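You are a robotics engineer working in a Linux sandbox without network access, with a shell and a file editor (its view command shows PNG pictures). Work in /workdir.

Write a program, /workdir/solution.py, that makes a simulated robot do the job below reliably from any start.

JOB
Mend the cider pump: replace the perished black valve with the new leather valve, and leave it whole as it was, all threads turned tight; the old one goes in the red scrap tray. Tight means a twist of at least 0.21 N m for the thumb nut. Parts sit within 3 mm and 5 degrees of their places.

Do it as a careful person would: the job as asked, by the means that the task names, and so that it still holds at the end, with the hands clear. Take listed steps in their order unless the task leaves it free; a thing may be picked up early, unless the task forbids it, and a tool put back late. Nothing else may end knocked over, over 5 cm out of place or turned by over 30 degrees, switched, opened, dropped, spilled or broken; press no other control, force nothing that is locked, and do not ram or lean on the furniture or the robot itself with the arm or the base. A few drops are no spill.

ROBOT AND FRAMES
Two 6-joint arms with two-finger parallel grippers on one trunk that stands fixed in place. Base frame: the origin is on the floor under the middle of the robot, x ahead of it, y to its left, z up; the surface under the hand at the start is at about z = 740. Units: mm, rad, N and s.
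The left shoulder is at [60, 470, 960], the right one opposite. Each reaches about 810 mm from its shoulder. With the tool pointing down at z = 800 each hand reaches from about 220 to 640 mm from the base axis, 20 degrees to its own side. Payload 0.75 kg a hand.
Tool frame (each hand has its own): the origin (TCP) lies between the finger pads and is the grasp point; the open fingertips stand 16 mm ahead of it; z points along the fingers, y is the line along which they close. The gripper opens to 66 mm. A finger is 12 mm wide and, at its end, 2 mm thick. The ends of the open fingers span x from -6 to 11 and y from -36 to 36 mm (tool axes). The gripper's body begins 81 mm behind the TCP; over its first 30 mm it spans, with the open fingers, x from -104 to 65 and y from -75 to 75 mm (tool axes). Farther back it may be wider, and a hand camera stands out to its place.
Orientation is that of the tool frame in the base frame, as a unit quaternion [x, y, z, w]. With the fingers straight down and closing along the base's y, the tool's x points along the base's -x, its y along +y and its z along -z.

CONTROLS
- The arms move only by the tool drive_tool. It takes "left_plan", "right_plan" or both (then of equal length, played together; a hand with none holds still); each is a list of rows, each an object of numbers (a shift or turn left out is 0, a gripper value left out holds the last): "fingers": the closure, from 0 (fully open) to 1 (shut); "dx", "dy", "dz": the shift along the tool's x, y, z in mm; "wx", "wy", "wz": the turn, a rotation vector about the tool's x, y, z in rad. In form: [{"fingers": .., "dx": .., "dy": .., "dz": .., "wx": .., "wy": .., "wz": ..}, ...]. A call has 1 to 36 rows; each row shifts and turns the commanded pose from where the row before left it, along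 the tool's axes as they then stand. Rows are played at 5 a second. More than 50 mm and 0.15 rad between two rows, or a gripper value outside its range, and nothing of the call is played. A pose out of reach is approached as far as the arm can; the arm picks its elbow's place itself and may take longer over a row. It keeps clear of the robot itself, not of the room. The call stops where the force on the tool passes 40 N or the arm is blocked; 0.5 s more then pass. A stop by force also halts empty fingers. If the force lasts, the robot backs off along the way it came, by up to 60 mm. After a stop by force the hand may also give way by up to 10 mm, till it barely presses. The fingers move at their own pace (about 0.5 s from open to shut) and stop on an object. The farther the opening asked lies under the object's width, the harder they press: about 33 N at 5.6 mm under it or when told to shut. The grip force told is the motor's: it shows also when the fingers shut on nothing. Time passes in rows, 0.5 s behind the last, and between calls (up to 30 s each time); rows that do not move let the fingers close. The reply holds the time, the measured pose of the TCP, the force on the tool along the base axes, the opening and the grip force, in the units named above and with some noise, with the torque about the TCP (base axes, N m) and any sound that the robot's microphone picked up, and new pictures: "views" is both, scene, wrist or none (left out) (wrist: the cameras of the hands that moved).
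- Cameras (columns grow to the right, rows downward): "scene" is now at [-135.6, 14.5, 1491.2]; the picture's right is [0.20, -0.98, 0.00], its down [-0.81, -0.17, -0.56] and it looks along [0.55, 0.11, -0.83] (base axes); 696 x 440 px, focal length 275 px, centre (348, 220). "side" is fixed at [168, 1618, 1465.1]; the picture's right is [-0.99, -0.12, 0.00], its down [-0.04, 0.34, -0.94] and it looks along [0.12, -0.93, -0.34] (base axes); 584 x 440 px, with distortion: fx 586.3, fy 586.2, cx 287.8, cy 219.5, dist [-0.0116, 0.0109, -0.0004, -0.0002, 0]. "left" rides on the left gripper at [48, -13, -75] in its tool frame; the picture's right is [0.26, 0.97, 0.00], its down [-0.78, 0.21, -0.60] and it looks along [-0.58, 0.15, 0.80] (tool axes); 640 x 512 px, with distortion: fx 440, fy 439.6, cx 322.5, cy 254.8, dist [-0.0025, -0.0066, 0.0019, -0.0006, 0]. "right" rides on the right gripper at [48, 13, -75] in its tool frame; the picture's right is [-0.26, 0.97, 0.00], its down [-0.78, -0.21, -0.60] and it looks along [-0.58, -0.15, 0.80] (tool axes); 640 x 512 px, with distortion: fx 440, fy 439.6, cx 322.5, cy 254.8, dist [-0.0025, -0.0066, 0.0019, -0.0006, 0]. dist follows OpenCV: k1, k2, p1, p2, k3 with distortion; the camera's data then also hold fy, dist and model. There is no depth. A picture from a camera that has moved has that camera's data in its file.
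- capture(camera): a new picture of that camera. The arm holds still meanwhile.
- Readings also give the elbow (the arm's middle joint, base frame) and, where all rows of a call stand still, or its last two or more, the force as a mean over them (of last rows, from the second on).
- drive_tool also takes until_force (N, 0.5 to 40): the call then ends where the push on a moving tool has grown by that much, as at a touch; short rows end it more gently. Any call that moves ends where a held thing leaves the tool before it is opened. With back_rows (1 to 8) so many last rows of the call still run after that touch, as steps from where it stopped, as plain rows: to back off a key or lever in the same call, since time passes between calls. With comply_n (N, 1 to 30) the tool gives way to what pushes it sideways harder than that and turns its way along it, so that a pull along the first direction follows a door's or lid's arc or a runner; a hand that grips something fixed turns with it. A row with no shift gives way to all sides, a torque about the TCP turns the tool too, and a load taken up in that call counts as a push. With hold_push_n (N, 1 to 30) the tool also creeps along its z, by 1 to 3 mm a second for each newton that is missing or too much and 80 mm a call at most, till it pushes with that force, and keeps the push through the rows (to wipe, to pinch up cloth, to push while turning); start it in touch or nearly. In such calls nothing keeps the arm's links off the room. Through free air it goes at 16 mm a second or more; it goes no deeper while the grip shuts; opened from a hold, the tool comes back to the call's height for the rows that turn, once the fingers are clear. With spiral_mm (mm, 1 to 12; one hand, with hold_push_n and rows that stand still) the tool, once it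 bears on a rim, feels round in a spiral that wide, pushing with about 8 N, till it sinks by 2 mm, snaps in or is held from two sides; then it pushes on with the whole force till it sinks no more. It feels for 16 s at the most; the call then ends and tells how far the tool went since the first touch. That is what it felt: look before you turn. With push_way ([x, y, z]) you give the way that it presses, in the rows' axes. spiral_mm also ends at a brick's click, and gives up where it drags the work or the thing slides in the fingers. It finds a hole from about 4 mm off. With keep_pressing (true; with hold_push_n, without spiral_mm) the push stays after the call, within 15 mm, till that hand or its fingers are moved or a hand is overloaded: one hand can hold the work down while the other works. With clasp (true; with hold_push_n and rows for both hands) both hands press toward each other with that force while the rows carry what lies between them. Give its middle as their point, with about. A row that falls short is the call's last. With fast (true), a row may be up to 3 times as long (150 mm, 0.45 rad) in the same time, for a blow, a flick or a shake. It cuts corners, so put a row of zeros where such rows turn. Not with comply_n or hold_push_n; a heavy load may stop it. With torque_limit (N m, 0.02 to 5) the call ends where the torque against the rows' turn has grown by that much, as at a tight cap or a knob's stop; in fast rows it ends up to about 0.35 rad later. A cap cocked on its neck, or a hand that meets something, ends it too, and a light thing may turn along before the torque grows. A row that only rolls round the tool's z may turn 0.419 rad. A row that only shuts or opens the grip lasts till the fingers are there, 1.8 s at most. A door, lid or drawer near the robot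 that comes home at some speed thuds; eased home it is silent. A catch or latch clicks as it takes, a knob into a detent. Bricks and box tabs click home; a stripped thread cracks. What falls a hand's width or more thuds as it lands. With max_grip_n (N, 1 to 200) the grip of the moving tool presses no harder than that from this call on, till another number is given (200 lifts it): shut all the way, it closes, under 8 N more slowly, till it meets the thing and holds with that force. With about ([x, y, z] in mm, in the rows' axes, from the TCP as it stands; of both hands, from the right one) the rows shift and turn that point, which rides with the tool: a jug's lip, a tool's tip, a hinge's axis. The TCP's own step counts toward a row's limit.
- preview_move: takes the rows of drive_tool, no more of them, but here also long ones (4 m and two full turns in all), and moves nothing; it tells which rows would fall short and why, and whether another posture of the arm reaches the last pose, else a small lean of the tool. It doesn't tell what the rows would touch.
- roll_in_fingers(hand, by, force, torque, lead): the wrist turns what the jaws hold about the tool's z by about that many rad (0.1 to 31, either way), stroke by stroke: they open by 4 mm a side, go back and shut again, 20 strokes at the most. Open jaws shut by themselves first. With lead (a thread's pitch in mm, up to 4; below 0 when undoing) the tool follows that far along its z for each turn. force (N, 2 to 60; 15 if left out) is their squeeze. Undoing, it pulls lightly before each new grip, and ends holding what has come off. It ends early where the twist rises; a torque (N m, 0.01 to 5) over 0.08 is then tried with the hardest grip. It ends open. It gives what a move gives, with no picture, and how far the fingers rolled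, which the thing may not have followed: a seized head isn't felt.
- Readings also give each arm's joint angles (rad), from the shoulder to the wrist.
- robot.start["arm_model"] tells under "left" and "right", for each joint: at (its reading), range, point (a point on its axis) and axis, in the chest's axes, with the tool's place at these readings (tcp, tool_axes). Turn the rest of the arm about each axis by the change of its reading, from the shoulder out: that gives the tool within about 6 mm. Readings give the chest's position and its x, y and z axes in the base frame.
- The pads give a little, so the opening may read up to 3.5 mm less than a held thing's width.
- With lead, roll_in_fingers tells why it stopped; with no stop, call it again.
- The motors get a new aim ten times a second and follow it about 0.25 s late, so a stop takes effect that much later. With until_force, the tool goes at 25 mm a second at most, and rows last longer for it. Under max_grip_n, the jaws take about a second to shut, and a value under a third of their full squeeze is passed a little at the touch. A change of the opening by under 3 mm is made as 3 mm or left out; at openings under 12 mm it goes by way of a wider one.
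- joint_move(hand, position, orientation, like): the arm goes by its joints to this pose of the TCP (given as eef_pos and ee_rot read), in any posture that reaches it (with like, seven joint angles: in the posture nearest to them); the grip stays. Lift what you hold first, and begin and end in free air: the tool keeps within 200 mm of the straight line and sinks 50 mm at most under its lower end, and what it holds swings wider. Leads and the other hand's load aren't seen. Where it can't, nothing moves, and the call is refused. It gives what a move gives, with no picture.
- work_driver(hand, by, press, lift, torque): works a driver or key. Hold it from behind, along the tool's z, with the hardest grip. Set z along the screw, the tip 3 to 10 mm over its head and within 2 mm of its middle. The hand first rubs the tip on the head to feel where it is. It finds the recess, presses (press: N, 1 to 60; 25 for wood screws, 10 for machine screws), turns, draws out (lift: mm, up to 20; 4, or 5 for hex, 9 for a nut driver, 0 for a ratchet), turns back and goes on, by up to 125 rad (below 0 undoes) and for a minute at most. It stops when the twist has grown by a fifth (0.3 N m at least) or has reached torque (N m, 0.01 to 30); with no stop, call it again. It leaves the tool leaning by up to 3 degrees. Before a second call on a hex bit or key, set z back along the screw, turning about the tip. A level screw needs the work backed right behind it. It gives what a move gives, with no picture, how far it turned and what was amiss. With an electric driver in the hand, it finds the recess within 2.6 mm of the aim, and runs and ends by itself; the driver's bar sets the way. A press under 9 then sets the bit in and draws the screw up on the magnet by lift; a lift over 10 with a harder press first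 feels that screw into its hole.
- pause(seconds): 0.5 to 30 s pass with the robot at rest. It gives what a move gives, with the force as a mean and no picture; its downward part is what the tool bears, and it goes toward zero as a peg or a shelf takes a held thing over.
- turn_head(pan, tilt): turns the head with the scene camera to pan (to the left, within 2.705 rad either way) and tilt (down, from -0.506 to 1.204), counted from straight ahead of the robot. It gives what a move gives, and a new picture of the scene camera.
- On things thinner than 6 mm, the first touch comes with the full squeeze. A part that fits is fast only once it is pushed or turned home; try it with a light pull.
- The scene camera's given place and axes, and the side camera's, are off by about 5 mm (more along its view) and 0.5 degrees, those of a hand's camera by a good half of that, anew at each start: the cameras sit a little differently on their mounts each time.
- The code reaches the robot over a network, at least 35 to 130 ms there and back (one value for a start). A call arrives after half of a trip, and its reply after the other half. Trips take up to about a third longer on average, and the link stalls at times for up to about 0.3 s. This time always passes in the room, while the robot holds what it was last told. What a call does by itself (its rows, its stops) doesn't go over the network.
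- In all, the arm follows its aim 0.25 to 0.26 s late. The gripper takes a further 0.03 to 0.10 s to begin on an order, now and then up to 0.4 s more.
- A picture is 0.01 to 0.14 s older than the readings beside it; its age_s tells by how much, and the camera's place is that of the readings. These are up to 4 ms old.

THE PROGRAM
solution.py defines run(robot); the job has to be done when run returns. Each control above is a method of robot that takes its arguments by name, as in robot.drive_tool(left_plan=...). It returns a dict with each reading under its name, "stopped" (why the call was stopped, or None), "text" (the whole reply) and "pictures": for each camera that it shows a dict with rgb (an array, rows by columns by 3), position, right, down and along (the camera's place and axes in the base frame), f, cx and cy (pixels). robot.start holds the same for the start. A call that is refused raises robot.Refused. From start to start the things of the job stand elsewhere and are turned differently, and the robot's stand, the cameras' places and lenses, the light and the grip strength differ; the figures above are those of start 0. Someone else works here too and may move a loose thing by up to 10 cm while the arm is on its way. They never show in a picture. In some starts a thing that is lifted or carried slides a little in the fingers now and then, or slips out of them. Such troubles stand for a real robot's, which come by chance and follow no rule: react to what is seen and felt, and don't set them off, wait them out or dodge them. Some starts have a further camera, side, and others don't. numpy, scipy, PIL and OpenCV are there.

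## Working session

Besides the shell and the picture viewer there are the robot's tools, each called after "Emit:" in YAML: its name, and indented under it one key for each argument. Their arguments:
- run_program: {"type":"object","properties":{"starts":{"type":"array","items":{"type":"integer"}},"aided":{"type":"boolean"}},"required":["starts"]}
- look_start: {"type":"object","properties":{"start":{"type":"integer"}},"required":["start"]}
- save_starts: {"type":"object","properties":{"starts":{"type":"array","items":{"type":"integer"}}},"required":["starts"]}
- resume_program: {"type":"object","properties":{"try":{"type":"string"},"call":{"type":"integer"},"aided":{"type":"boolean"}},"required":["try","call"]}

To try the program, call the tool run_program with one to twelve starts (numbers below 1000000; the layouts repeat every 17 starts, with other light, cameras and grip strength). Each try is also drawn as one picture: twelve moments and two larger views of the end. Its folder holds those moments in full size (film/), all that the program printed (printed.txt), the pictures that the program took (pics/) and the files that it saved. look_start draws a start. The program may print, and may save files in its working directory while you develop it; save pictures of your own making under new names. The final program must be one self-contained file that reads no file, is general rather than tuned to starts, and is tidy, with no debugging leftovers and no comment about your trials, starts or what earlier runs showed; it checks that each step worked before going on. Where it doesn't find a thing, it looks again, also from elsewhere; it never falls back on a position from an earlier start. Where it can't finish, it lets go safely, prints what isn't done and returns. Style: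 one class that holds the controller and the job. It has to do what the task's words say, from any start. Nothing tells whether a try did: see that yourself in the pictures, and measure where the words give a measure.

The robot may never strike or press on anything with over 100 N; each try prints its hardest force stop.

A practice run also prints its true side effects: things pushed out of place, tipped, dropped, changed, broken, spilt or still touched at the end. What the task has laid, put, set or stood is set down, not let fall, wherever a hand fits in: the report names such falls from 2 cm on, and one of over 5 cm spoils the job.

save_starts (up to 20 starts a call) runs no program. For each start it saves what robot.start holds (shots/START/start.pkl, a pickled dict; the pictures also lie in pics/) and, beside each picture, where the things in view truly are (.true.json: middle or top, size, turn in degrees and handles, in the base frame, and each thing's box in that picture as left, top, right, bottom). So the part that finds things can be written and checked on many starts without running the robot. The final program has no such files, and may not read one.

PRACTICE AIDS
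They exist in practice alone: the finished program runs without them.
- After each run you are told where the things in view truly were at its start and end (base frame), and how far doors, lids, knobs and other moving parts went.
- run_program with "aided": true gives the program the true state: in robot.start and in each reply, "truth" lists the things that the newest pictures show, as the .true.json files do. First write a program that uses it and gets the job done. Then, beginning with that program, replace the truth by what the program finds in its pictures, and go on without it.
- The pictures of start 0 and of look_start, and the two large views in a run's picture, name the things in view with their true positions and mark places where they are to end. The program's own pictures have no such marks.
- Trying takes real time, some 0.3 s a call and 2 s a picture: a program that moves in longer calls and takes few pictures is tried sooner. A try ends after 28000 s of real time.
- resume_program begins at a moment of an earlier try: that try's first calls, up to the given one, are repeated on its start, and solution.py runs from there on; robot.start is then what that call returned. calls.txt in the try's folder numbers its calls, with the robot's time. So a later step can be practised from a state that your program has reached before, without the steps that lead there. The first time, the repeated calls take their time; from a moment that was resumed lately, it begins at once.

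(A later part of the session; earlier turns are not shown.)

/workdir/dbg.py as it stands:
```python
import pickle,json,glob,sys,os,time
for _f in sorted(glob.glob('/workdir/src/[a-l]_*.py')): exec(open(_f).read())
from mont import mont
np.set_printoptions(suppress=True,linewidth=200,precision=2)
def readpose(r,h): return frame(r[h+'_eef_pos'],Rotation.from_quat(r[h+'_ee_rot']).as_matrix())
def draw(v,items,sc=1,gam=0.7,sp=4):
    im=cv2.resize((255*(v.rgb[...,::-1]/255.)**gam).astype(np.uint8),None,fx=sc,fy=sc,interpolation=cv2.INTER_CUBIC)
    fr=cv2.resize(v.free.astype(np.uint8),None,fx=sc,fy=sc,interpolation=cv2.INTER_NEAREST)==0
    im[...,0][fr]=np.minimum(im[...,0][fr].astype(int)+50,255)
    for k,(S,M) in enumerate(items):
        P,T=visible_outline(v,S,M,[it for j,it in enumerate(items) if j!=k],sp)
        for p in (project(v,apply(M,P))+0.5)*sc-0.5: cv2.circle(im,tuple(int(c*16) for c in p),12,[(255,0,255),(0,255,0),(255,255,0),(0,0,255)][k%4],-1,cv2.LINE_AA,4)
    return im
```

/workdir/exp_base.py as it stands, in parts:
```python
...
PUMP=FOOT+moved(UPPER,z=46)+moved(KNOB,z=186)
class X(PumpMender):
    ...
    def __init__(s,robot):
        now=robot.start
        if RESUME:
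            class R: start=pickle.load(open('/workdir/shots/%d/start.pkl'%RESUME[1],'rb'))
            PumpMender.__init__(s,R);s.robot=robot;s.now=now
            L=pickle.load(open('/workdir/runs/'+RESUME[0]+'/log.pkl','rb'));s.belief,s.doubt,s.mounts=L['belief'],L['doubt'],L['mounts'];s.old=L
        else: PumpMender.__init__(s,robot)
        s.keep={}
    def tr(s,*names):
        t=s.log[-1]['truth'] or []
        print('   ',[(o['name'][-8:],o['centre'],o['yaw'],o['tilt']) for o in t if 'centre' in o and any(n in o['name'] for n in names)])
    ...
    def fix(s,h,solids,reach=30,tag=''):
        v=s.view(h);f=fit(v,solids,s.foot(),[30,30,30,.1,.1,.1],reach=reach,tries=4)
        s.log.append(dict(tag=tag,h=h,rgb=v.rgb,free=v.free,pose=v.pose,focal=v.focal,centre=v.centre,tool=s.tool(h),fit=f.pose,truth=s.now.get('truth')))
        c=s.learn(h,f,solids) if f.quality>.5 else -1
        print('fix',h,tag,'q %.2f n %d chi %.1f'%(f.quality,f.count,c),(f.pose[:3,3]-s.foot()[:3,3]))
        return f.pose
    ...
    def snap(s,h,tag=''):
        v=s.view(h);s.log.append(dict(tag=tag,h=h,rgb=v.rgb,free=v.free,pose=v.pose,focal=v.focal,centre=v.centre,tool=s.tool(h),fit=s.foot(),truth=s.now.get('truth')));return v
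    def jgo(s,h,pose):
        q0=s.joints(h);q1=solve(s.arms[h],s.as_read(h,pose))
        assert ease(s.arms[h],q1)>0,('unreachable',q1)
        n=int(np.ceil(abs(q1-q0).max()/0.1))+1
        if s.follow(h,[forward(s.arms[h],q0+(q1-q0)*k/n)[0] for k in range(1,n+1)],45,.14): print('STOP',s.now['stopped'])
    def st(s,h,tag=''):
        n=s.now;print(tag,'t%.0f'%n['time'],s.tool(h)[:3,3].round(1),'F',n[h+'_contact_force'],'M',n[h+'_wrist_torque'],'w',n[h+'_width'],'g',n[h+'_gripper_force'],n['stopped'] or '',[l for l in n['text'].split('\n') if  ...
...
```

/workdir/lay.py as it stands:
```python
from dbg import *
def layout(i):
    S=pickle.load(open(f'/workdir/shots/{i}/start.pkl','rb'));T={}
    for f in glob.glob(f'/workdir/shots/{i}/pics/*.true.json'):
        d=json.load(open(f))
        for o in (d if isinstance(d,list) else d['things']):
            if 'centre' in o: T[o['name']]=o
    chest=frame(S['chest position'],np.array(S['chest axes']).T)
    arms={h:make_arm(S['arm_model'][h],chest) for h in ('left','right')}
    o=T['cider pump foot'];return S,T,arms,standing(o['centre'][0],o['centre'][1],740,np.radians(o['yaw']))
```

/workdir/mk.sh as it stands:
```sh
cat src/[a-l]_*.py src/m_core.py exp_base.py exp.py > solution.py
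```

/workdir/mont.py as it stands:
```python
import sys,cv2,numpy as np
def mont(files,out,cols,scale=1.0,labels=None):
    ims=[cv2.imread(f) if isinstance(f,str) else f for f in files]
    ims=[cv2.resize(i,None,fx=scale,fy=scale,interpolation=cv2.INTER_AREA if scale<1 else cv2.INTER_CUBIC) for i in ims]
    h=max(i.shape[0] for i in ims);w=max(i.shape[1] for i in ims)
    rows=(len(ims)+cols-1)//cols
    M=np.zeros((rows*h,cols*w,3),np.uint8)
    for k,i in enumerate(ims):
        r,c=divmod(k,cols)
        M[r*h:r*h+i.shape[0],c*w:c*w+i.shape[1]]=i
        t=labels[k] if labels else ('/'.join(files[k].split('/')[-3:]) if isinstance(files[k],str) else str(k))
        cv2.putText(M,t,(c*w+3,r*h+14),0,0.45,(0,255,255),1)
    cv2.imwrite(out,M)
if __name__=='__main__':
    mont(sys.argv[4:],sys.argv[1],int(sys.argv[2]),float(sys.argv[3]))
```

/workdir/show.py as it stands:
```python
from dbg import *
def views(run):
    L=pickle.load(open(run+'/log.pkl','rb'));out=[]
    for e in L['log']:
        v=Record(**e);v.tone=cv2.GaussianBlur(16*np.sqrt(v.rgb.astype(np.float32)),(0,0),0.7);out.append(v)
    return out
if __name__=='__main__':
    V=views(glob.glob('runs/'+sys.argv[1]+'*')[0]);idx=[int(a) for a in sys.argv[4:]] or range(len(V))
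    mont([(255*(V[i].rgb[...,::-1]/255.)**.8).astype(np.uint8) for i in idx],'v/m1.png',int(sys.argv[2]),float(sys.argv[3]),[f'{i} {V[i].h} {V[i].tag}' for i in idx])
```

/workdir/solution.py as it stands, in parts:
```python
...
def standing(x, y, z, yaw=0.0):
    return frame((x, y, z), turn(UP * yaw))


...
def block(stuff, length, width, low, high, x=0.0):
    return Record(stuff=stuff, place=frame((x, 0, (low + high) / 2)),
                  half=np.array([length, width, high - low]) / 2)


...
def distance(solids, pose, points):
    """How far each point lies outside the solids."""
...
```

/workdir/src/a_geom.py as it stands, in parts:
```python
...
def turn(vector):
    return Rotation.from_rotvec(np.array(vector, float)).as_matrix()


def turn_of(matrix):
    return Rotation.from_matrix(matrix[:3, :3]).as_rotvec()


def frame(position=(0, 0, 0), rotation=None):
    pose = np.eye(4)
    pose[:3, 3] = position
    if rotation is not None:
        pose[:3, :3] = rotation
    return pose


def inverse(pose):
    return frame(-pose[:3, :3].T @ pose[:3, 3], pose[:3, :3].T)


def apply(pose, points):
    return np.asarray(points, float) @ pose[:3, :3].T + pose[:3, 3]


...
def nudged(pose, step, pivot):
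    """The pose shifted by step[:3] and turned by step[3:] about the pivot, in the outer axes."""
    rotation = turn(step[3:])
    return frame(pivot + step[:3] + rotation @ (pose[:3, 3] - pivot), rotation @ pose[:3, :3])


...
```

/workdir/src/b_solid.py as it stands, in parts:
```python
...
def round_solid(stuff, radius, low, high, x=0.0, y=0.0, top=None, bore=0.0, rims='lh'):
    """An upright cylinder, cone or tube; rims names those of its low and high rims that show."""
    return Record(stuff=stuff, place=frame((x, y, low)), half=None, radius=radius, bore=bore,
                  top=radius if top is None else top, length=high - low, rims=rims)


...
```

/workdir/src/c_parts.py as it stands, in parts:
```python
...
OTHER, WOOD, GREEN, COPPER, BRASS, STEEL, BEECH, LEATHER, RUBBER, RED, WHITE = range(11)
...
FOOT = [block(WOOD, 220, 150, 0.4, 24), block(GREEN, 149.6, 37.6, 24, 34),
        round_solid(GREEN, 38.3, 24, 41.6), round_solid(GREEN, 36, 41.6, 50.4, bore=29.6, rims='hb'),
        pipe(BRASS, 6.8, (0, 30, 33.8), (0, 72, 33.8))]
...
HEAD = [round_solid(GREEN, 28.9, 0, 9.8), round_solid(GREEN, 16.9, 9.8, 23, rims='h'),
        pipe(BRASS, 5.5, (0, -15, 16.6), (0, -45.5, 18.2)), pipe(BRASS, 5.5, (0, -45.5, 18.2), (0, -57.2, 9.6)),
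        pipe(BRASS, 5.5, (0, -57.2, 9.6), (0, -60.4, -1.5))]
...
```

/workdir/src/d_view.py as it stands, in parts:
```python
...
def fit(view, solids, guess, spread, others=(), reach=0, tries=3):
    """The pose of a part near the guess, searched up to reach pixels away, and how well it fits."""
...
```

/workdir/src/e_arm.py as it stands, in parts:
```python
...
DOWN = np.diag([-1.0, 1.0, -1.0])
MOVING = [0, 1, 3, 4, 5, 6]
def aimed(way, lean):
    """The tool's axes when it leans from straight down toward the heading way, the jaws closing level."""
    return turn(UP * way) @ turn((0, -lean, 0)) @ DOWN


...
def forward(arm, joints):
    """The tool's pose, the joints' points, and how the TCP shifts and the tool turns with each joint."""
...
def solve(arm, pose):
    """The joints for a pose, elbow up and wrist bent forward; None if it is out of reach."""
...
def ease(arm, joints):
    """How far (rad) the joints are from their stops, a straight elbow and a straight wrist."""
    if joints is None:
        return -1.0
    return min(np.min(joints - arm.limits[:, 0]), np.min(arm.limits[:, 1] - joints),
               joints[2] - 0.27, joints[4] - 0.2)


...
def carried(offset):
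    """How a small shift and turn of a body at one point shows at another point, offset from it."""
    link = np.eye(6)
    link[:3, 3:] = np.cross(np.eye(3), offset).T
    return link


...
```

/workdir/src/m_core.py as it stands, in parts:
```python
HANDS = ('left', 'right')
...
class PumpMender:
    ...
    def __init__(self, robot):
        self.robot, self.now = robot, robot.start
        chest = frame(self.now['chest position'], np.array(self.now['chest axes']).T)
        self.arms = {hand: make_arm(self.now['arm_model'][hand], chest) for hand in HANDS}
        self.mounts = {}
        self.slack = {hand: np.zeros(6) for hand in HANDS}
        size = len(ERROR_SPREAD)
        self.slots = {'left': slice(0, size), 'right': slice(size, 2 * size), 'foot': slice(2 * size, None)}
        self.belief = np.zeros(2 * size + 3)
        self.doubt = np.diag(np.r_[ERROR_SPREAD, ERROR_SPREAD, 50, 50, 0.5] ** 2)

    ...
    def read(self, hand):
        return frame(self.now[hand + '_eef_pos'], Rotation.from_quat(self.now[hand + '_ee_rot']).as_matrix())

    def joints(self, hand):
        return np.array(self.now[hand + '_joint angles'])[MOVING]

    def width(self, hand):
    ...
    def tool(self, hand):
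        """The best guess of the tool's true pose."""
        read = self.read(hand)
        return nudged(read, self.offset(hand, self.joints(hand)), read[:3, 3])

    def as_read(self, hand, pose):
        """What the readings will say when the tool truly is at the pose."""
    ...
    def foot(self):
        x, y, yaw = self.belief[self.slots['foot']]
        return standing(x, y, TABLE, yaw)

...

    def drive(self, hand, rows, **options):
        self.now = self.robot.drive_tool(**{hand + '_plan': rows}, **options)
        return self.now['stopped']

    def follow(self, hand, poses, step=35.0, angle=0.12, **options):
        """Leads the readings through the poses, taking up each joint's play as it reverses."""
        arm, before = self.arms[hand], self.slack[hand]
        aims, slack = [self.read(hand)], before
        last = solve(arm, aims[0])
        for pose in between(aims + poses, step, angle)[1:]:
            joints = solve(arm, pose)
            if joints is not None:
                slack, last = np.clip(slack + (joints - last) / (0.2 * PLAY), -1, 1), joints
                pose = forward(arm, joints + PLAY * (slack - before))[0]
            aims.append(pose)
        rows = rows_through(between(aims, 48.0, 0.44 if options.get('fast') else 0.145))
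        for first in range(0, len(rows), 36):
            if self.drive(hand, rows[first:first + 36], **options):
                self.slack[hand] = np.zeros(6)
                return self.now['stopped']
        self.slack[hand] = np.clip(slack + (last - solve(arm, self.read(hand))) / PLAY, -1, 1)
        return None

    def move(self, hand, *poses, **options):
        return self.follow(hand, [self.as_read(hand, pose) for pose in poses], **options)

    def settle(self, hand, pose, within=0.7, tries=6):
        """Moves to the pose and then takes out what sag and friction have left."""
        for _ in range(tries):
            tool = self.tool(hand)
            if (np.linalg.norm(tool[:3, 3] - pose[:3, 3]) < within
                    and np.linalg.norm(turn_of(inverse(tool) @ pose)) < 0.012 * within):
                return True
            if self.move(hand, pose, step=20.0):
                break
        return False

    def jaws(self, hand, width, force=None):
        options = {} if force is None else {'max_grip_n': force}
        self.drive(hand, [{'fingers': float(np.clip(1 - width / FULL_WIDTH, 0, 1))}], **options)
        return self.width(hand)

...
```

```bash
cd /workdir
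python3 - <<'EOF'
s=open('/workdir/src/e_arm.py').read()
i=s.index("\n\n\nPLAY")
s=s[:i]+'''

# A joint trails its aim by a sag, plus its play in the way that it goes, plus a jerk of chance (rad).
PLAY = np.array([0.0025, 0.013, 0.007, 0.003, 0.004, 0.003])
JERK = np.array([0.002, 0.003, 0.003, 0.0025, 0.003, 0.003])
JOINT_SETS = np.array([[number >> joint & 1 for joint in range(6)] for number in range(1, 64)], bool)


def gap(pose, goal, point):
    """The shift of a point that rides with the pose, and the turn, that lead to the goal."""
    return np.r_[apply(goal, point) - apply(pose, point), turn_of(goal @ inverse(pose))]


def between(poses, step, angle):
    """The poses with so many more between them that no piece is longer than the step and the angle."""
    dense = poses[:1]
    for a, b in zip(poses, poses[1:]):
        shift, twist = b[:3, 3] - a[:3, 3], turn_of(inverse(a) @ b)
        count = int(max(1, np.ceil(np.linalg.norm(shift) / step), np.ceil(np.linalg.norm(twist) / angle)))
        dense += [frame(a[:3, 3] + shift * share, a[:3, :3] @ turn(twist * share))
                  for share in np.arange(1, count + 1) / count]
    return dense


def paced(arm, path, pace):
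    """The joint path cut into rows of about pace mm, shorter at both ends."""
    tools = [forward(arm, joints)[0] for joints in path]
    lengths = [max(np.linalg.norm(b[:3, 3] - a[:3, 3]), min(300, 9 * pace) * np.linalg.norm(turn_of(inverse(a) @ b)))
               for a, b in zip(tools, tools[1:])]
    along = np.cumsum([0] + lengths) + np.arange(len(path)) * 1e-6
    rows = np.arange(int(along[-1] / pace + 2.5))
    marks = np.cumsum(np.minimum(np.minimum(rows + 1, len(rows) - rows), 2.5))
    return np.column_stack([np.interp(marks / marks[-1] * along[-1], along, column) for column in np.array(path).T])


def rows_through(poses):
    steps = [inverse(a) @ b for a, b in zip(poses, poses[1:])]
    return [dict(zip(('dx', 'dy', 'dz', 'wx', 'wy', 'wz'), map(float, np.r_[step[:3, 3], turn_of(step)])))
            for step in steps]


def best_step(slopes, error):
    """The joint step that best takes out the error, sparing joints since each one that moves also jerks."""
    best = (np.inf, None)
    for chosen in JOINT_SETS:
        step = np.zeros(6)
        part = slopes[:, chosen]
        step[chosen] = np.linalg.solve(part.T @ part + np.eye(chosen.sum()) / 0.05 ** 2, part.T @ error)
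        cost = np.sum((slopes @ step - error) ** 2) + np.sum((part * JERK[chosen]) ** 2)
        if cost < best[0]:
            best = (cost, step)
    return best[1]
'''
open('/workdir/src/e_arm.py','w').write(s)
s=open('/workdir/src/m_core.py').read()
s=s.replace("        self.slack = {hand: np.zeros(6) for hand in HANDS}\n","""        self.motors = {hand: Record(aim=self.joints(hand), lag=np.column_stack([0 * PLAY, PLAY]),
                                    doubt=np.array([np.diag([play, play / 3]) ** 2 for play in PLAY]))
                       for hand in HANDS}
""")
s=s.replace("""        return np.array(self.now[hand + '_joint angles'])[MOVING]
""","""        coarse, fine = np.array(self.now[hand + '_joint angles'])[MOVING], solve(self.arms[hand], self.read(hand))
        return fine if fine is not None and np.abs(fine - coarse).max() < 0.03 else coarse
""")
i=s.index("    def drive(");j=s.index("    def jaws(")
s=s[:i]+'''    def drive(self, hand, rows, **options):
        self.now = self.robot.drive_tool(**{hand + '_plan': rows}, **options)
        if self.now['stopped']:
            self.motors[hand].aim = self.joints(hand)
            self.motors[hand].doubt[:, 0, 0] += PLAY ** 2
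        return self.now['stopped']

    def send(self, hand, aims, **options):
        """Leads the motors' aim through the joint angles."""
        motors = self.motors[hand]
        poses = [forward(self.arms[hand], joints)[0] for joints in [motors.aim] + list(aims)]
        rows, motors.aim = rows_through(between(poses, 49.0, 0.148)), aims[-1]
        for first in range(0, len(rows), 36):
            if self.drive(hand, rows[first:first + 36], **options):
                break
        return self.now['stopped']

    def note_lag(self, hand, ways, before):
        """Learns each joint's sag and play from where it came to rest after a push in the given way."""
        motors, joints = self.motors[hand], self.joints(hand)
        motors.doubt += np.diag([1, 0.1]) * (PLAY ** 2 * (0.005 + np.linalg.norm(joints - before)))[:, None, None]
        for joint in np.flatnonzero(ways):
            way, doubt = ways[joint], motors.doubt[joint]
            slope = np.array([1, way])
            surprise = motors.aim[joint] - joints[joint] - slope @ motors.lag[joint]
            if abs(joints[joint] - before[joint]) < 0.0012:
                surprise = way * max(way * surprise + JERK[joint], 0)
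            gain = doubt @ slope / (slope @ doubt @ slope + JERK[joint] ** 2)
            motors.lag[joint] += gain * surprise
            doubt -= np.outer(gain, slope @ doubt)
        motors.lag[:, 1] = np.clip(motors.lag[:, 1], 0.4 * PLAY, 2.5 * PLAY)

    def glide(self, hand, path, pace, free=True):
        """Leads the joints along the path, taking up their play; only a free move teaches their lag."""
        before, (sag, play) = self.joints(hand), self.motors[hand].lag.T
        path = paced(self.arms[hand], [before] + path, pace)
        slack, aims = np.zeros(6), []
        for last, joints in zip([before] + list(path), path):
            slack = np.clip(slack + (joints - last) / 0.002, -1, 1)
            aims.append(joints + sag + slack * play)
        stopped = self.send(hand, aims)
        if free and not stopped:
            self.note_lag(hand, np.trunc(slack), before)
        return stopped

    def straight(self, hand, poses, start=None):
        """The joint path that takes the tool truly straight through the poses; None if it can't."""
        poses = between([self.tool(hand) if start is None else start] + poses, 25.0, 0.12)
        path = [solve(self.arms[hand], self.as_read(hand, pose)) for pose in poses[1:]]
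        return None if any(joints is None for joints in path) else path

    def move(self, hand, *poses, pace=35.0, free=True):
        return self.glide(hand, self.straight(hand, list(poses)), pace, free)

    def settle(self, hand, goal, within, point=(0, 0, 0), tries=8):
        """Edges the tool to the goal: within is how far the point may lie aside and up, and it may tilt and turn."""
        scale = np.repeat(within, (2, 1, 2, 1))
        for left in range(tries, -1, -1):
            tool, before, (sag, play) = self.tool(hand), self.joints(hand), self.motors[hand].lag.T
            error = gap(tool, goal, point) / scale
            if np.linalg.norm(error) < 1 or not left:
                break
            slopes = carried(tool[:3, :3] @ point) @ forward(self.arms[hand], before)[2]
            step = best_step(slopes / scale[:, None], error)
            edge = before + sag + np.sign(step) * play
            if self.send(hand, [edge + 0.3 * step, edge + step]):
                break
            self.note_lag(hand, np.sign(step), before)
        self.tries=tries-left
        return np.linalg.norm(error)

    def relax(self, hand):
        """Takes all push off the joints, so that they neither press nor creep."""
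        self.send(hand, [self.joints(hand) + self.motors[hand].lag[:, 0]])

'''+s[j:]
open('/workdir/src/m_core.py','w').write(s)
s=open('/workdir/exp_base.py').read()
i=s.index("    def jgo(");j=s.index("    def st(")
s=s[:i]+'''    def jgo(s,h,pose,pace=40.):
        q0=s.joints(h);q1=solve(s.arms[h],s.as_read(h,pose))
        assert ease(s.arms[h],q1)>0,('unreachable',q1)
        if s.glide(h,[q0+(q1-q0)*k/12 for k in range(1,13)],pace): print('STOP',s.now['stopped'])
'''+s[j:]
s=s.replace("PumpMender.__init__(s,R);s.robot=robot;s.now=now","PumpMender.__init__(s,R);s.robot=robot;s.now=now if 'left_eef_pos' in now else robot.pause(seconds=.5)\n            for h in HANDS: s.motors[h].aim=s.joints(h)")
open('/workdir/exp_base.py','w').write(s)
EOF
cat > exp.py <<'EOF'
RESUME=('021_start9',9)
def job(x):
    h='left';o='right';P=PUMP
    x.move(o,frame([0,-80,60])@x.tool(o));x.jgo(o,frame((300,-380,1050),DOWN))
    x.jaws(h,66);T=x.tool(h);x.move(h,frame(-T[:3,2]*45+[0,0,12])@T,pace=10)
    def at(y,z,d=.35): return frame(apply(x.foot(),[0,y-5,z]),aimed(x.belief[-1]+np.pi/2,np.pi/2-d))
    x.move(h,at(-70,135),pace=20);x.fix(h,P,30,'pre')
    W=(1.2,2,.015,.012)
    x.move(h,at(-35,120),pace=15);print(x.settle(h,at(-35,120),(2,3,.03,.03)),x.tries);x.fix(h,P,30,'near')
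    x.move(h,at(0,120),pace=10);print(x.settle(h,at(0,120),W),x.tries);x.relax(h);x.fix(h,P,0,'at')
    x.jaws(h,0,200);x.st(h,'shut');x.snap(h,'shut');x.tr('barrel','head','foot')
    T0=x.tool(h);F=x.foot()
    def at(dx,dy,dz,a=0): return nudged(T0,np.r_[F[:3,:3]@[dx,dy,dz],0,0,a],F[:3,3])
    EAR=apply(inverse(T0),apply(F,[0,0,146]));BOT=apply(inverse(T0),apply(F,[0,0,46]))
    def err(p=EAR):
        g=gap(T0,x.tool(h),p);return np.r_[F[:3,:3].T@g[:3],np.degrees(F[:3,:3].T@g[3:])].round(1)
    def look(tag):
        x.snap(h,tag);t={q['name']:q for q in x.log[-1]['truth'] if 'centre' in q}
        print(tag,err(),[(n[-4:],t[n]['centre'],t[n]['yaw'],t[n]['tilt']) for n in ('copper barrel','pump head') if n in t],x.now[h+'_contact_force'])
    x.motors[h].lag[1]+=(-.01,.005);x.motors[h].doubt[:,0,0]+=PLAY**2
    for z in (4,8,12,16,20): print(z,'%.1f'%x.settle(h,at(0,0,z),(2,2,.02,.02),EAR,3),x.tries,err())
    print(x.motors[h].lag.T*1e3)
    for off in ((0,0,0),(1.5,0,0),(0,-2,0),(-2.5,0,0),(0,3,0),(0,0,.035)):
        e=x.settle(h,at(off[0],off[1],20,off[2]),(.8,2,.02,.01),EAR,10)
        print('OFF',off,'%.1f'%e,x.tries,err())
        for z in (15,10): x.settle(h,at(off[0],off[1],z,off[2]),(1.5,1.5,.04,.02),EAR,1);print('    ',err())
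        look('low')
        x.settle(h,at(off[0],off[1],19,off[2]),(2,2,.04,.02),EAR,3)
    print(x.motors[h].lag.T*1e3)
EOF
sh mk.sh
```

```text
(no output)
```

Emit:
resume_program:
  try: "021_start9"
  call: 386
  aided: true

```text
start 9: the program ran to its end; ended at 665 s after 81 calls; force stops 0; side effects: cp barrel is still touched; picture: runs/028_start9/film.png
truly, at the start (base frame, mm): cider pump foot middle [377.0, 117.0, 822.0], turned -83.0 degrees; new leather valve middle [450.0, 490.0, 753.0], turned -90.0 degrees; copper barrel middle [377.0, 117.0, 836.0], turned -83.0 degrees; pump plunger middle [377.0, 117.0, 875.0], turned -83.0 degrees; pump head middle [359.0, 115.0, 899.0], turned -83.0 degrees; thumb nut middle [371.0, 174.0, 905.0], turned -83.0 degrees; thumb nut middle [384.0, 59.0, 905.0], turned -83.0 degrees; plunger grip middle [377.0, 117.0, 946.0], turned -83.0 degrees; red scrap tray top [514.0, -104.0, 744.0], turned -76.0 degrees; white spares dish middle [450.0, 490.0, 746.0], turned -90.0 degrees; pump leaflet middle [694.0, 260.0, 873.0], turned -79.0 degrees; red scrap tray middle [514.0, -104.0, 752.0], turned -76.0 degrees
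truly, at the end (base frame, mm): cider pump foot middle [406.0, 123.0, 822.0], turned -70.0 degrees; new leather valve middle [450.0, 490.0, 753.0], turned -90.0 degrees; valve guard middle [407.0, 124.0, 799.0], turned -71.0 degrees; copper barrel middle [405.0, 122.0, 855.0], turned -78.0 degrees; pump plunger middle [402.0, 124.0, 879.0], turned -71.0 degrees; pump head middle [383.0, 118.0, 917.0], turned -68.0 degrees; thumb nut middle [330.0, 335.0, 749.0], turned -169.0 degrees; thumb nut middle [300.0, 398.0, 749.0], turned -108.0 degrees; plunger grip middle [398.0, 125.0, 948.0], turned -71.0 degrees; perished black valve middle [407.0, 124.0, 791.0], turned -71.0 degrees; red scrap tray top [514.0, -104.0, 744.0], turned -76.0 degrees; red scrap tray middle [514.0, -104.0, 752.0], turned -76.0 degrees; pump leaflet middle [694.0, 260.0, 873.0], turned -79.0 degrees; white spares dish middle [450.0, 490.0, 746.0], turned -90.0 degrees
fix left pre q 0.73 n 563 chi 1.9 [0.41 0.57 0.01]
0.603377762136516 1
fix left near q 0.67 n 660 chi 10.1 [ 0.43  1.25 -0.23]
0.664965218254253 0
fix left at q 0.68 n 552 chi 1.5 [-0.65 -0.08 -0.19]
shut t600 [402.3 122.3 859.2] F [1.4, -3.5, 0.5] M [0.11, -0.14, 0.07] w 54.8 g 33.3  
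    [('ump foot', [406.0, 123.0, 822.0], -70.0, 0), ('r barrel', [405.0, 123.0, 836.0], -80.0, 0), ('ump head', [389.0, 117.0, 899.0], -70.0, 0)]
4 1.3 3 [-0.8 -0.6  1.8 -0.4 -0.1 -0.2]
8 0.7 3 [0.7 0.4 7.6 0.2 0.5 0.4]
12 0.3 2 [-0.3  0.4 12.  -0.2  0.1  0. ]
16 0.9 1 [ 0.4  0.8 14.6 -0.2  0.3 -0. ]
20 0.9 2 [-0.1  0.8 18.6 -0.1  0.4  0.2]
[[  3.34 -14.7  -14.43 -16.58   6.64  -6.96]
 [  3.78  20.47   6.92   4.12   5.87   3.82]]
OFF (0, 0, 0) 1.3 10 [-0.   0.7 19.  -0.3  0.8  0.2]
     [ 0.3  0.5 15.2 -1.5  0.1  0.1]
     [-0.1  0.8 10.9 -1.4  0.3  0.1]
low [-0.1  0.8 10.9 -1.4  0.3  0.1] [('rrel', [405.0, 124.0, 846.0], -80.0, 0), ('head', [389.0, 118.0, 909.0], -71.0, 0)] [-1.8, 4.1, -4.9]
OFF (1.5, 0, 0) 0.8 2 [ 1.2 -0.1 20.5  0.7 -0.2 -0.1]
     [ 0.9  1.4 15.8 -0.7 -0.1 -0.2]
     [ 1.   1.1 12.  -1.9 -0.3 -0.2]
low [ 1.   1.1 12.  -1.9 -0.3 -0.2] [('rrel', [405.0, 122.0, 847.0], -80.0, 1), ('head', [390.0, 117.0, 910.0], -70.0, 1)] [1.2, -2.1, -9.0]
OFF (0, -2, 0) 0.7 2 [-0.3 -1.9 20.   0.4 -0.   0.3]
     [-0.1 -2.8 17.2 -0.4  0.1  0.1]
     [-0.4 -1.9 13.2  0.3  0.5 -0.1]
low [-0.4 -1.9 13.2  0.3  0.5 -0.1] [('rrel', [404.0, 124.0, 849.0], -80.0, 2), ('head', [385.0, 117.0, 915.0], -70.0, 4)] [-1.6, 4.9, -1.0]
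OFF (-2.5, 0, 0) 1.0 10 [-2.5  0.1 19.5  0.5  0.6  0.4]
     [-2.4  0.1 17.   0.3  0.2 -0. ]
     [-2.2 -0.1 10.6  0.4  0.3 -0.2]
low [-2.2 -0.1 10.6  0.4  0.3 -0.2] [('rrel', [405.0, 126.0, 846.0], -80.0, 2), ('head', [385.0, 121.0, 915.0], -69.0, 3)] [-2.2, 4.5, -1.3]
OFF (0, 3, 0) 0.8 3 [-0.1  3.  19.9  0.1 -0.3 -0.4]
     [ 0.7  2.6 17.7 -0.8  0.1 -0.5]
     [ 1.3  3.2 12.9 -0.3  0.2 -0.7]
low [ 1.3  3.2 12.9 -0.3  0.2 -0.7] [('rrel', [408.0, 124.0, 848.0], -81.0, 2), ('head', [388.0, 120.0, 916.0], -70.0, 1)] [-2.4, 6.1, -1.6]
OFF (0, 0, 0.035) 1.0 5 [-0.2  0.5 19.7 -0.8  0.3  2. ]
     [ 0.6  1.3 16.7 -1.6 -0.1  1.8]
     [-0.1  1.2 13.9 -1.3 -0.2  1.9]
low [-0.1  1.2 13.9 -1.3 -0.2  1.9] [('rrel', [405.0, 123.0, 849.0], -78.0, 1), ('head', [385.0, 119.0, 915.0], -68.0, 4)] [-1.9, 5.0, -2.2]
[[  5.07 -14.48 -14.49 -18.26   5.23  -0.94]
 [  4.36  24.02   8.48   5.64   6.54   2.86]]
```

```bash
cd /workdir; python3 show.py 028 4 0.75 0 1 2 3 4 5 6 7
```

```text
(no output)
```

View /workdir/v/m1.png

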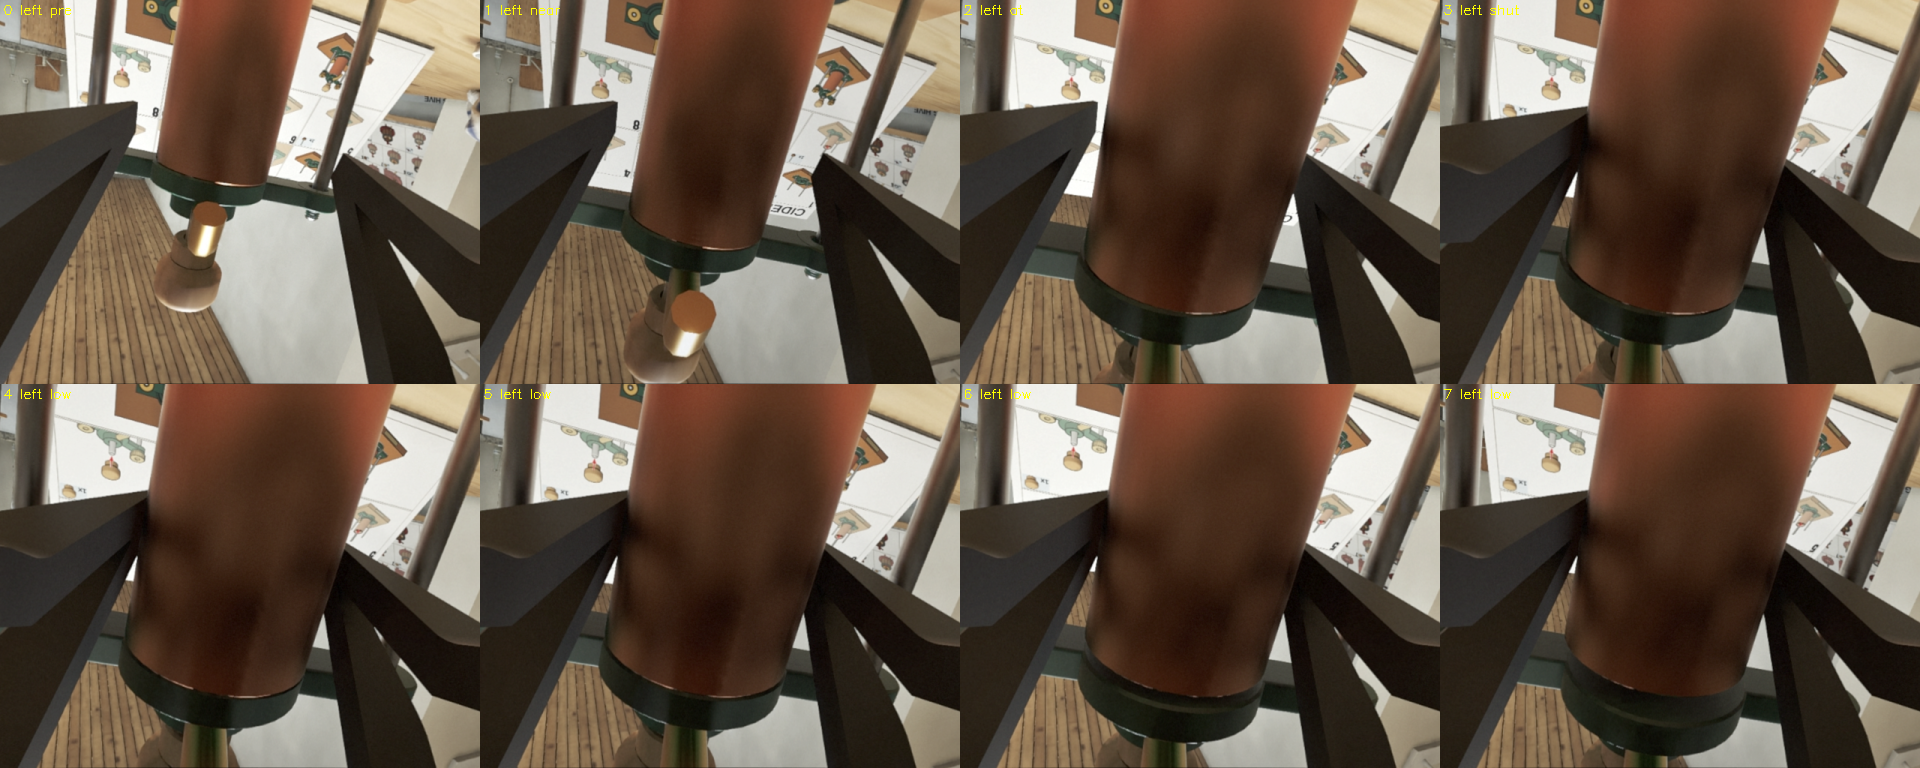

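```bash
cd /workdir
cat > t13.py <<'EOF'
from show import *
V=views('runs/028_start9');F=V[3].fit;T0=V[3].tool
BAR=[round_solid(COPPER,28,0,100,rims='lh')]
def rel(A,B,p): 
    M=inverse(A)@B;return np.r_[apply(M,p)-p,np.degrees(turn_of(M))]
ims=[]
for i in range(2,10):
    v=V[i];G=v.tool@inverse(T0)@F
    B0,H0=G@frame((0,0,46)),G@frame((0,0,146))
    f=fit(v,FOOT,F,[3,3,.7,.004,.004,.005],[(BAR,B0),(HEAD,H0)])
    b=fit(v,BAR,B0,[3,3,3,.05,.05,.001],[(HEAD,H0)])
    hd=fit(v,HEAD,H0,[4,4,4,.05,.05,.1],[(BAR,b.pose)],reach=30)
    print(i,'q %.2f %.2f %.2f'%(f.quality,b.quality,hd.quality),f.count,b.count,hd.count)
    print('   foot',rel(F,f.pose,[0,0,146]),np.sqrt(np.diag(np.linalg.inv(f.weight)))[:3],'read',rel(F,G,[0,0,146]))
    print('   barrel in hand',rel(B0,b.pose,[0,0,100]),'head in hand',rel(H0,hd.pose,[0,0,0]))
    print('   head-rods',rel(f.pose@frame((0,0,146)),hd.pose,[0,0,0]),'bottom',rel(f.pose@frame((0,0,46)),b.pose,[0,0,0])[:3])
    ims.append(draw(v,[(FOOT,f.pose),(BAR,b.pose),(HEAD,hd.pose)],1.5,.5))
mont([ims[1],ims[2],ims[4],ims[6]],'v/m1.png',2,1)
EOF
python3 t13.py
```

```text
2 q 0.81 0.97 0.74 100 105 226
   foot [ 0.24 -0.45  0.   -0.07  0.03 -0.04] [0.23 0.26 0.7 ] read [-0.01 -0.25 -0.09  0.05  0.18 -0.13]
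   barrel in hand [-0.14 -0.19  0.01 -0.71 -0.54 -0.  ] head in hand [ 0.6   1.53  1.45  1.42 -0.53  0.26]
   head-rods [ 0.35  1.72  1.36  1.54 -0.38  0.17] bottom [ 0.29 -1.03 -0.07]
3 q 0.80 0.94 0.78 107 112 179
   foot [ 0.17 -0.24  0.   -0.06 -0.04 -0.02] [0.23 0.26 0.7 ] read [-0.  0. -0.  0.  0. -0.]
   barrel in hand [-0.6  -0.3   0.06 -0.66 -0.65  0.  ] head in hand [ 0.33  1.6   1.47  1.42 -0.58  0.26]
   head-rods [ 0.17  1.84  1.47  1.49 -0.55  0.28] bottom [ 0.3  -1.1   0.07]
4 q 0.81 0.95 0.79 104 129 169
   foot [-0.14 -0.4   0.   -0.07 -0.01 -0.03] [0.26 0.29 0.7 ] read [-0.1   0.78 10.94 -1.42  0.26  0.14]
   barrel in hand [-0.7  -1.03  0.3   0.75 -0.73 -0.01] head in hand [-0.81  1.1   1.36  3.04 -0.7   0.27]
   head-rods [-0.77  2.3  12.27  1.69 -0.42  0.44] bottom [ 0.16 -0.9  11.27]
5 q 0.82 0.94 0.80 99 131 183
   foot [-0.26 -0.4   0.   -0.05 -0.01 -0.04] [0.27 0.29 0.7 ] read [ 0.99  1.1  11.99 -1.91 -0.31 -0.17]
   barrel in hand [-0.66 -1.16  0.24  0.85 -0.68 -0.03] head in hand [-1.03  0.56  1.34  3.18 -0.64  0.54]
   head-rods [ 0.22  2.1  13.3   1.32 -0.94  0.43] bottom [ 2.29 -1.43 12.29]
6 q 0.81 0.95 0.71 105 132 224
   foot [-0.15 -0.37  0.   -0.07  0.   -0.04] [0.27 0.29 0.7 ] read [-0.41 -1.91 13.22  0.31  0.53 -0.06]
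   barrel in hand [-0.68 -1.17  0.19  0.95 -0.67  0.01] head in hand [-1.6   0.28  5.73  5.13 -1.06  0.86]
   head-rods [-1.82 -1.31 18.95  5.51 -0.54  0.82] bottom [-0.68 -0.39 13.43]
7 q 0.75 0.94 0.66 101 133 223
   foot [-0.13 -0.29  0.   -0.04 -0.05 -0.  ] [0.26 0.31 0.7 ] read [-2.25 -0.15 10.57  0.39  0.32 -0.18]
   barrel in hand [-0.64 -1.31  0.12  1.17 -0.63  0.01] head in hand [-2.92 -0.48  8.39  3.72 -0.99  1.48]
   head-rods [-4.98 -0.4  18.98  4.15 -0.64  1.28] bottom [-2.3   1.6  10.73]
8 q 0.71 0.95 0.69 92 134 219
   foot [ 0.17 -0.13  0.   -0.04 -0.08 -0.  ] [0.29 0.31 0.7 ] read [ 1.32  3.19 12.87 -0.3   0.23 -0.74]
   barrel in hand [-0.63 -1.31  0.15  1.06 -0.6   0.  ] head in hand [-4.76 -1.17  6.24  2.42 -0.76  1.57]
   head-rods [-3.57  2.23 19.14  2.16 -0.46  0.83] bottom [ 1.04  3.41 13.03]
9 q 0.77 0.94 0.70 103 134 230
   foot [-0.06 -0.25  0.   -0.03 -0.05 -0.03] [0.27 0.3  0.7 ] read [-0.11  1.21 13.86 -1.29 -0.17  1.94]
   barrel in hand [-0.62 -1.42  0.09  1.33 -0.61 -0.02] head in hand [-3.99 -1.81  5.59  6.29 -0.68  0.92]
   head-rods [-3.97 -0.37 19.48  5.04 -0.69  2.91] bottom [ 0.62  0.18 13.99]
```

View /workdir/v/m1.png

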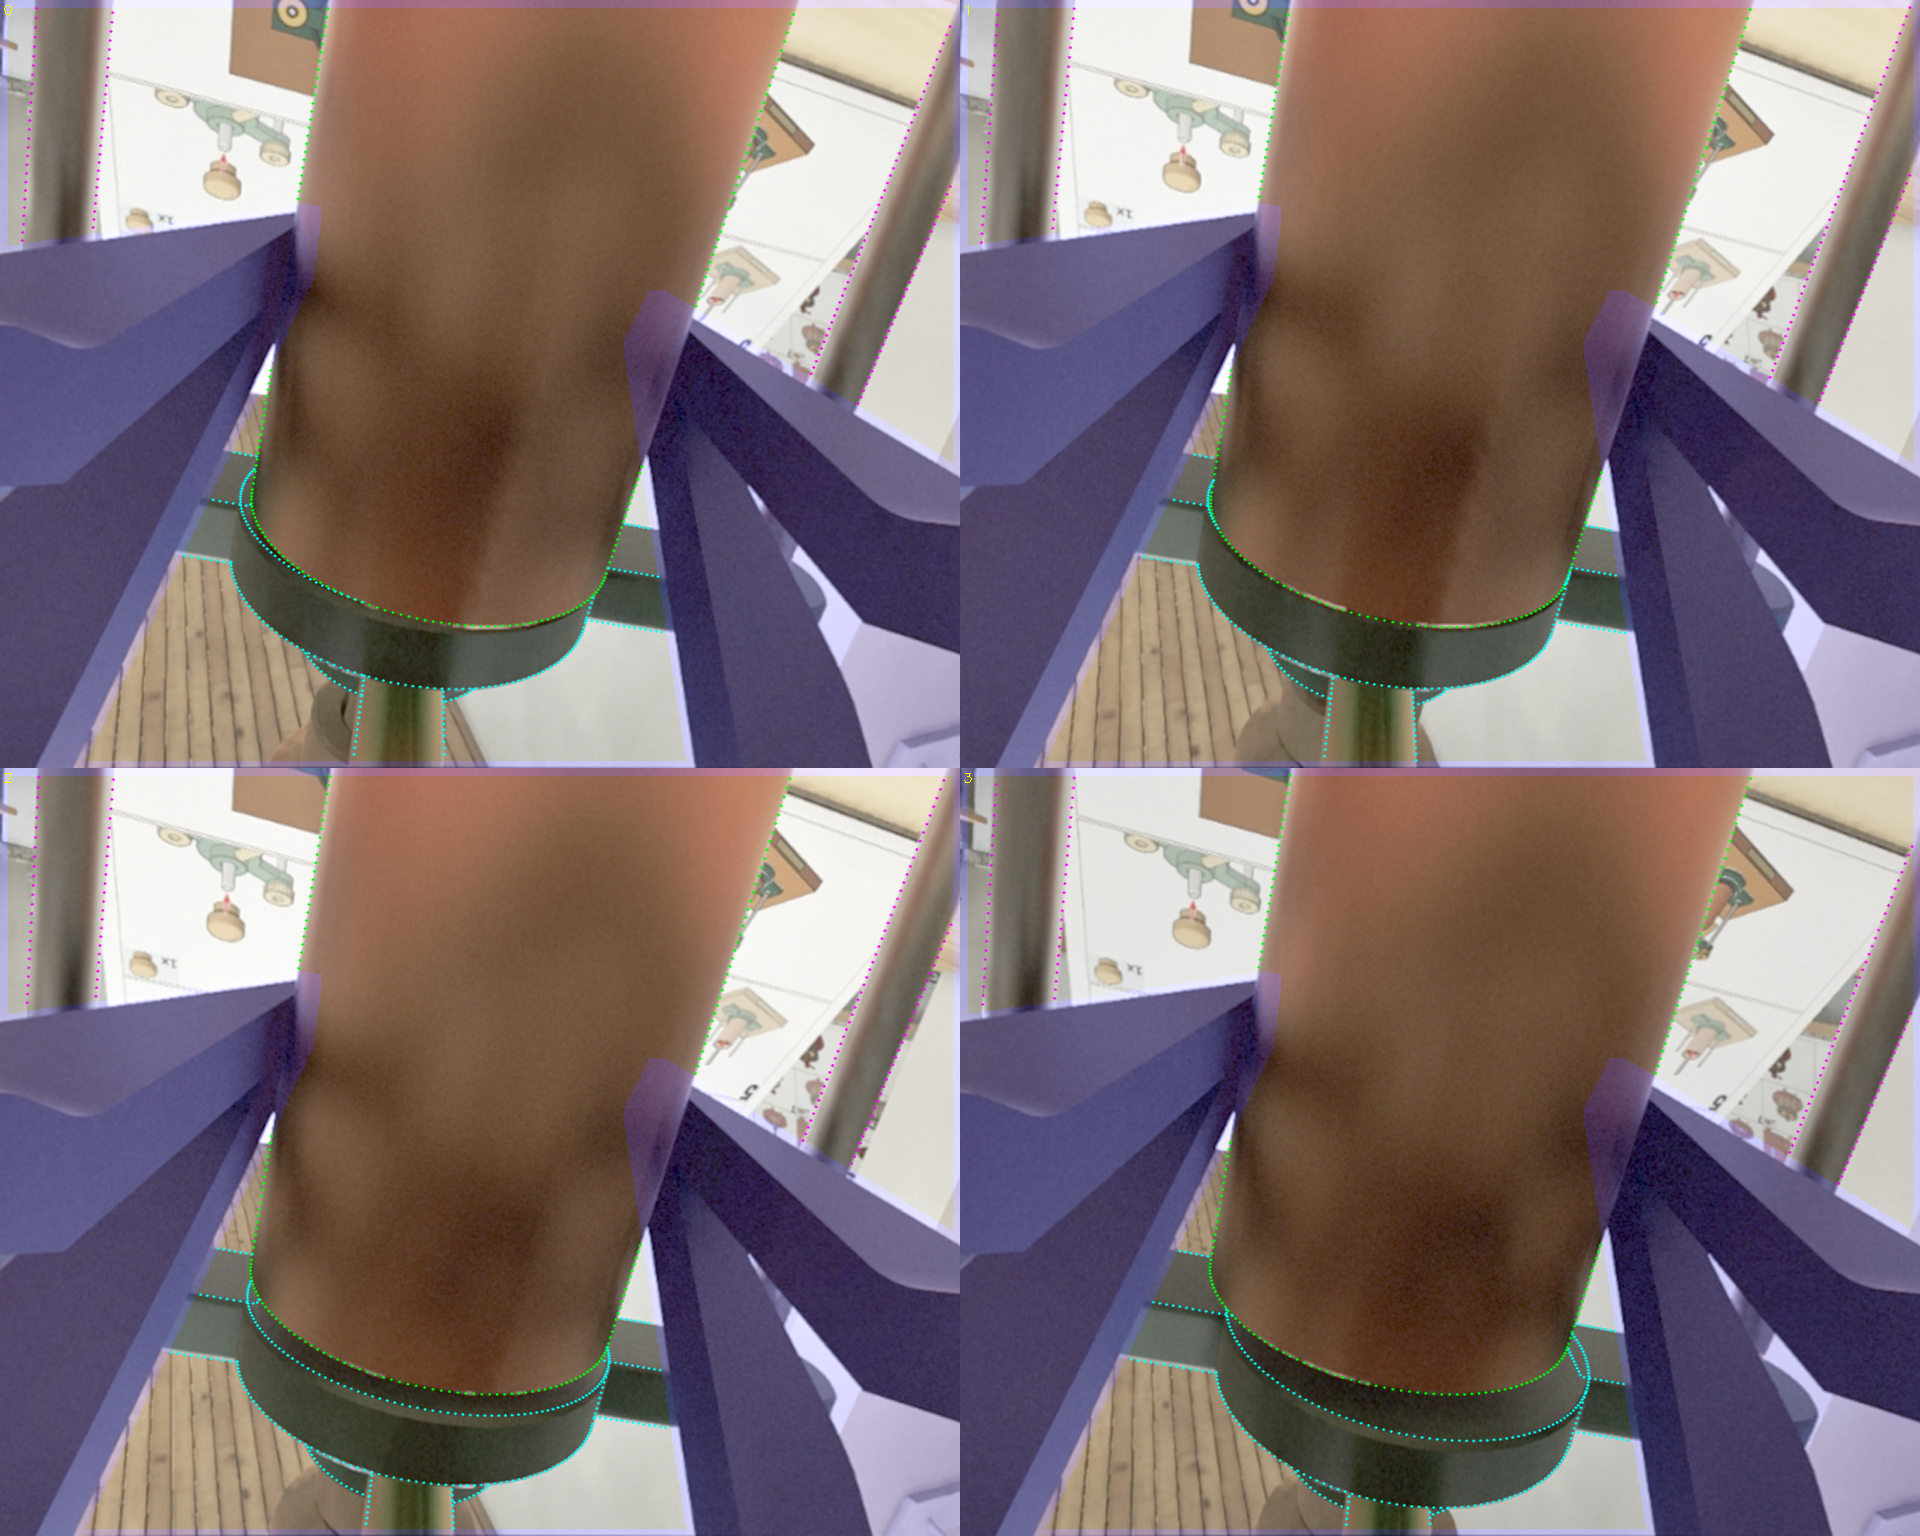

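```bash
cd /workdir; tail -8 runs/012_start9/printed.txt | cut -c1-170; sed -n '/^RESUME/,$p' runs/013_start9/solution.py | head -20 | cut -c1-200; head -22 runs/013_start9/printed.txt | cut -c1-150; python3 -c "
from lay import *
N=set()
for i in range(17):
    S,T,arms,F=layout(i);N|=set(T)
    L=T.get('pump leaflet');out='%2d'%i
    if L:
        M=standing(*L['centre'][:2],740,np.radians(L['yaw']))
        for n in ('cider pump foot','new leather valve','red scrap tray'):
            if n in T: out+=' %s %s d%.0f'%(n[:3],T[n]['centre'][:2],distance([block(0,420,193,0,265)],M,[T[n]['centre']])[0])
    for n in T:
        if n not in ('cider pump foot','new leather valve','red scrap tray','pump leaflet','copper barrel','pump plunger','pump head','thumb nut','plunger grip','white spares dish'): out+=' | %s %s %s'%(n,T[n]['centre'],T[n]['size'])
    print(out)
"
```

```text
right_wrist_torque: [-0.01, 0.01, -0.01]
right_width: 65.9
right_gripper_force: 0.0
right_joint angles: [0.354, -0.351, 0.0, 1.962, 0.012, 1.524, 0.353]
right_elbow: [16.0, -486.0, 1261.8]
left joints allow a turn about the tool's z of: [2.269, -3.84]
chest position: [0.0, 0.1, 959.9]
chest axes: [[1.0, 0.0, 0.0], [0.0, 1.0, 0.0], [0.0, 0.0, 1.0]]
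RESUME=('012_start9',9)
def job(x):
    h='left'
    def roll(a,n,dz=0): return [{'wz':-a/n,'dz':-dz/n}]*n
    yaw=np.radians(-86)
    def ramp(step,n,tag):
        a0=heading(-x.read(h)[:3,0]);out=[]
        for k in range(n):
            x.drive(h,roll(step,1));out.append('%.2f:%.2f/%.1f'%(heading(-x.read(h)[:3,0])-a0,x.now[h+'_wrist_torque'][2],x.width(h)))
            out+=[k+str(v) for k,v in x.now.items() if 'ound' in k or 'hear' in k]
        print(tag,' '.join(out));x.snap(h,'t');x.tr('nut','foot')
    ramp(-.04,14,'on')
    for a in (.7,.4):
        x.jaws(h,36);x.move(h,frame(x.tool(h)[:3,3],aimed(yaw+a,0)));x.jaws(h,0)
        x.drive(h,roll(-1.2,4));x.st(h,'slip');x.snap(h,'t');x.tr('nut','foot')
    x.jaws(h,36);x.move(h,frame(x.tool(h)[:3,3],aimed(yaw-.7,0)));x.jaws(h,0)
    ramp(.05,26,'undo')
    print(list(x.now))
on -0.03:0.48/25.1 -0.06:0.56/25.1 -0.10:0.51/25.4 -0.14:0.54/25.9 -0.18:0.52/25.9 -0.22:0.48/26.2 -0.26:0.47/26.5 -0.30:0.45/26.5 -0.37:0.18/26.2 -0.
    [('ump foot', [384.0, 122.0, 822.0], -86.0, 0), ('humb nut', [380.0, 180.0, 905.0], -15.0, 0), ('humb nut', [387.0, 64.0, 905.0], -86.0, 0)]
slip t465 [382.1 189.6 916.6] F [-2.3, 6.7, 3.2] M [0.08, 0.24, 0.1] w 18.6 g 32.4  
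    [('ump foot', [384.0, 122.0, 822.0], -87.0, 0), ('humb nut', [381.0, 180.0, 905.0], -16.0, 0), ('humb nut', [388.0, 64.0, 905.0], -87.0, 0)]
slip t471 [381.8 183.4 915.2] F [2.7, 1.7, -0.1] M [0.12, 0.19, 0.37] w 24.6 g 32.6  
    [('ump foot', [384.0, 122.0, 822.0], -87.0, 0), ('humb nut', [381.0, 180.0, 905.0], -16.0, 0), ('humb nut', [387.0, 64.0, 905.0], -87.0, 0)]
undo 0.02:-0.39/25.1 0.07:-0.37/25.1 0.12:-0.35/25.1 0.17:-0.31/25.1 0.22:-0.25/25.1 0.28:-0.20/25.1 0.34:-0.19/25.1 0.39:-0.14/25.1 0.45:-0.07/25.1 0
    [('ump foot', [384.0, 122.0, 822.0], -86.0, 0), ('humb nut', [380.0, 180.0, 905.0], 60.0, 0), ('humb nut', [387.0, 64.0, 905.0], -86.0, 0)]
['stopped', 'text', 'time', 'left_eef_pos', 'left_ee_rot', 'left_contact_force', 'left_wrist_torque', 'left_width', 'left_gripper_force', 'left_joint 
 0
 1
 2
 3
 4
 5
 6
 7
 8
 9 cid [377.0, 117.0] d242 new [450.0, 490.0] d117 red [514.0, -104.0] d187
10
11
12 cid [378.0, 32.0] d161 new [404.0, 249.0] d117 red [462.0, -322.0] d177
13
14
15
16
```

```bash
cd /workdir; python3 mont.py v/m1.png 6 0.5 $(for i in 1 3 5 7 8 10 13 15 16; do echo shots/$i/pics/000_left.png shots/$i/pics/000_right.png; done)
```

```text
(no output)
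```

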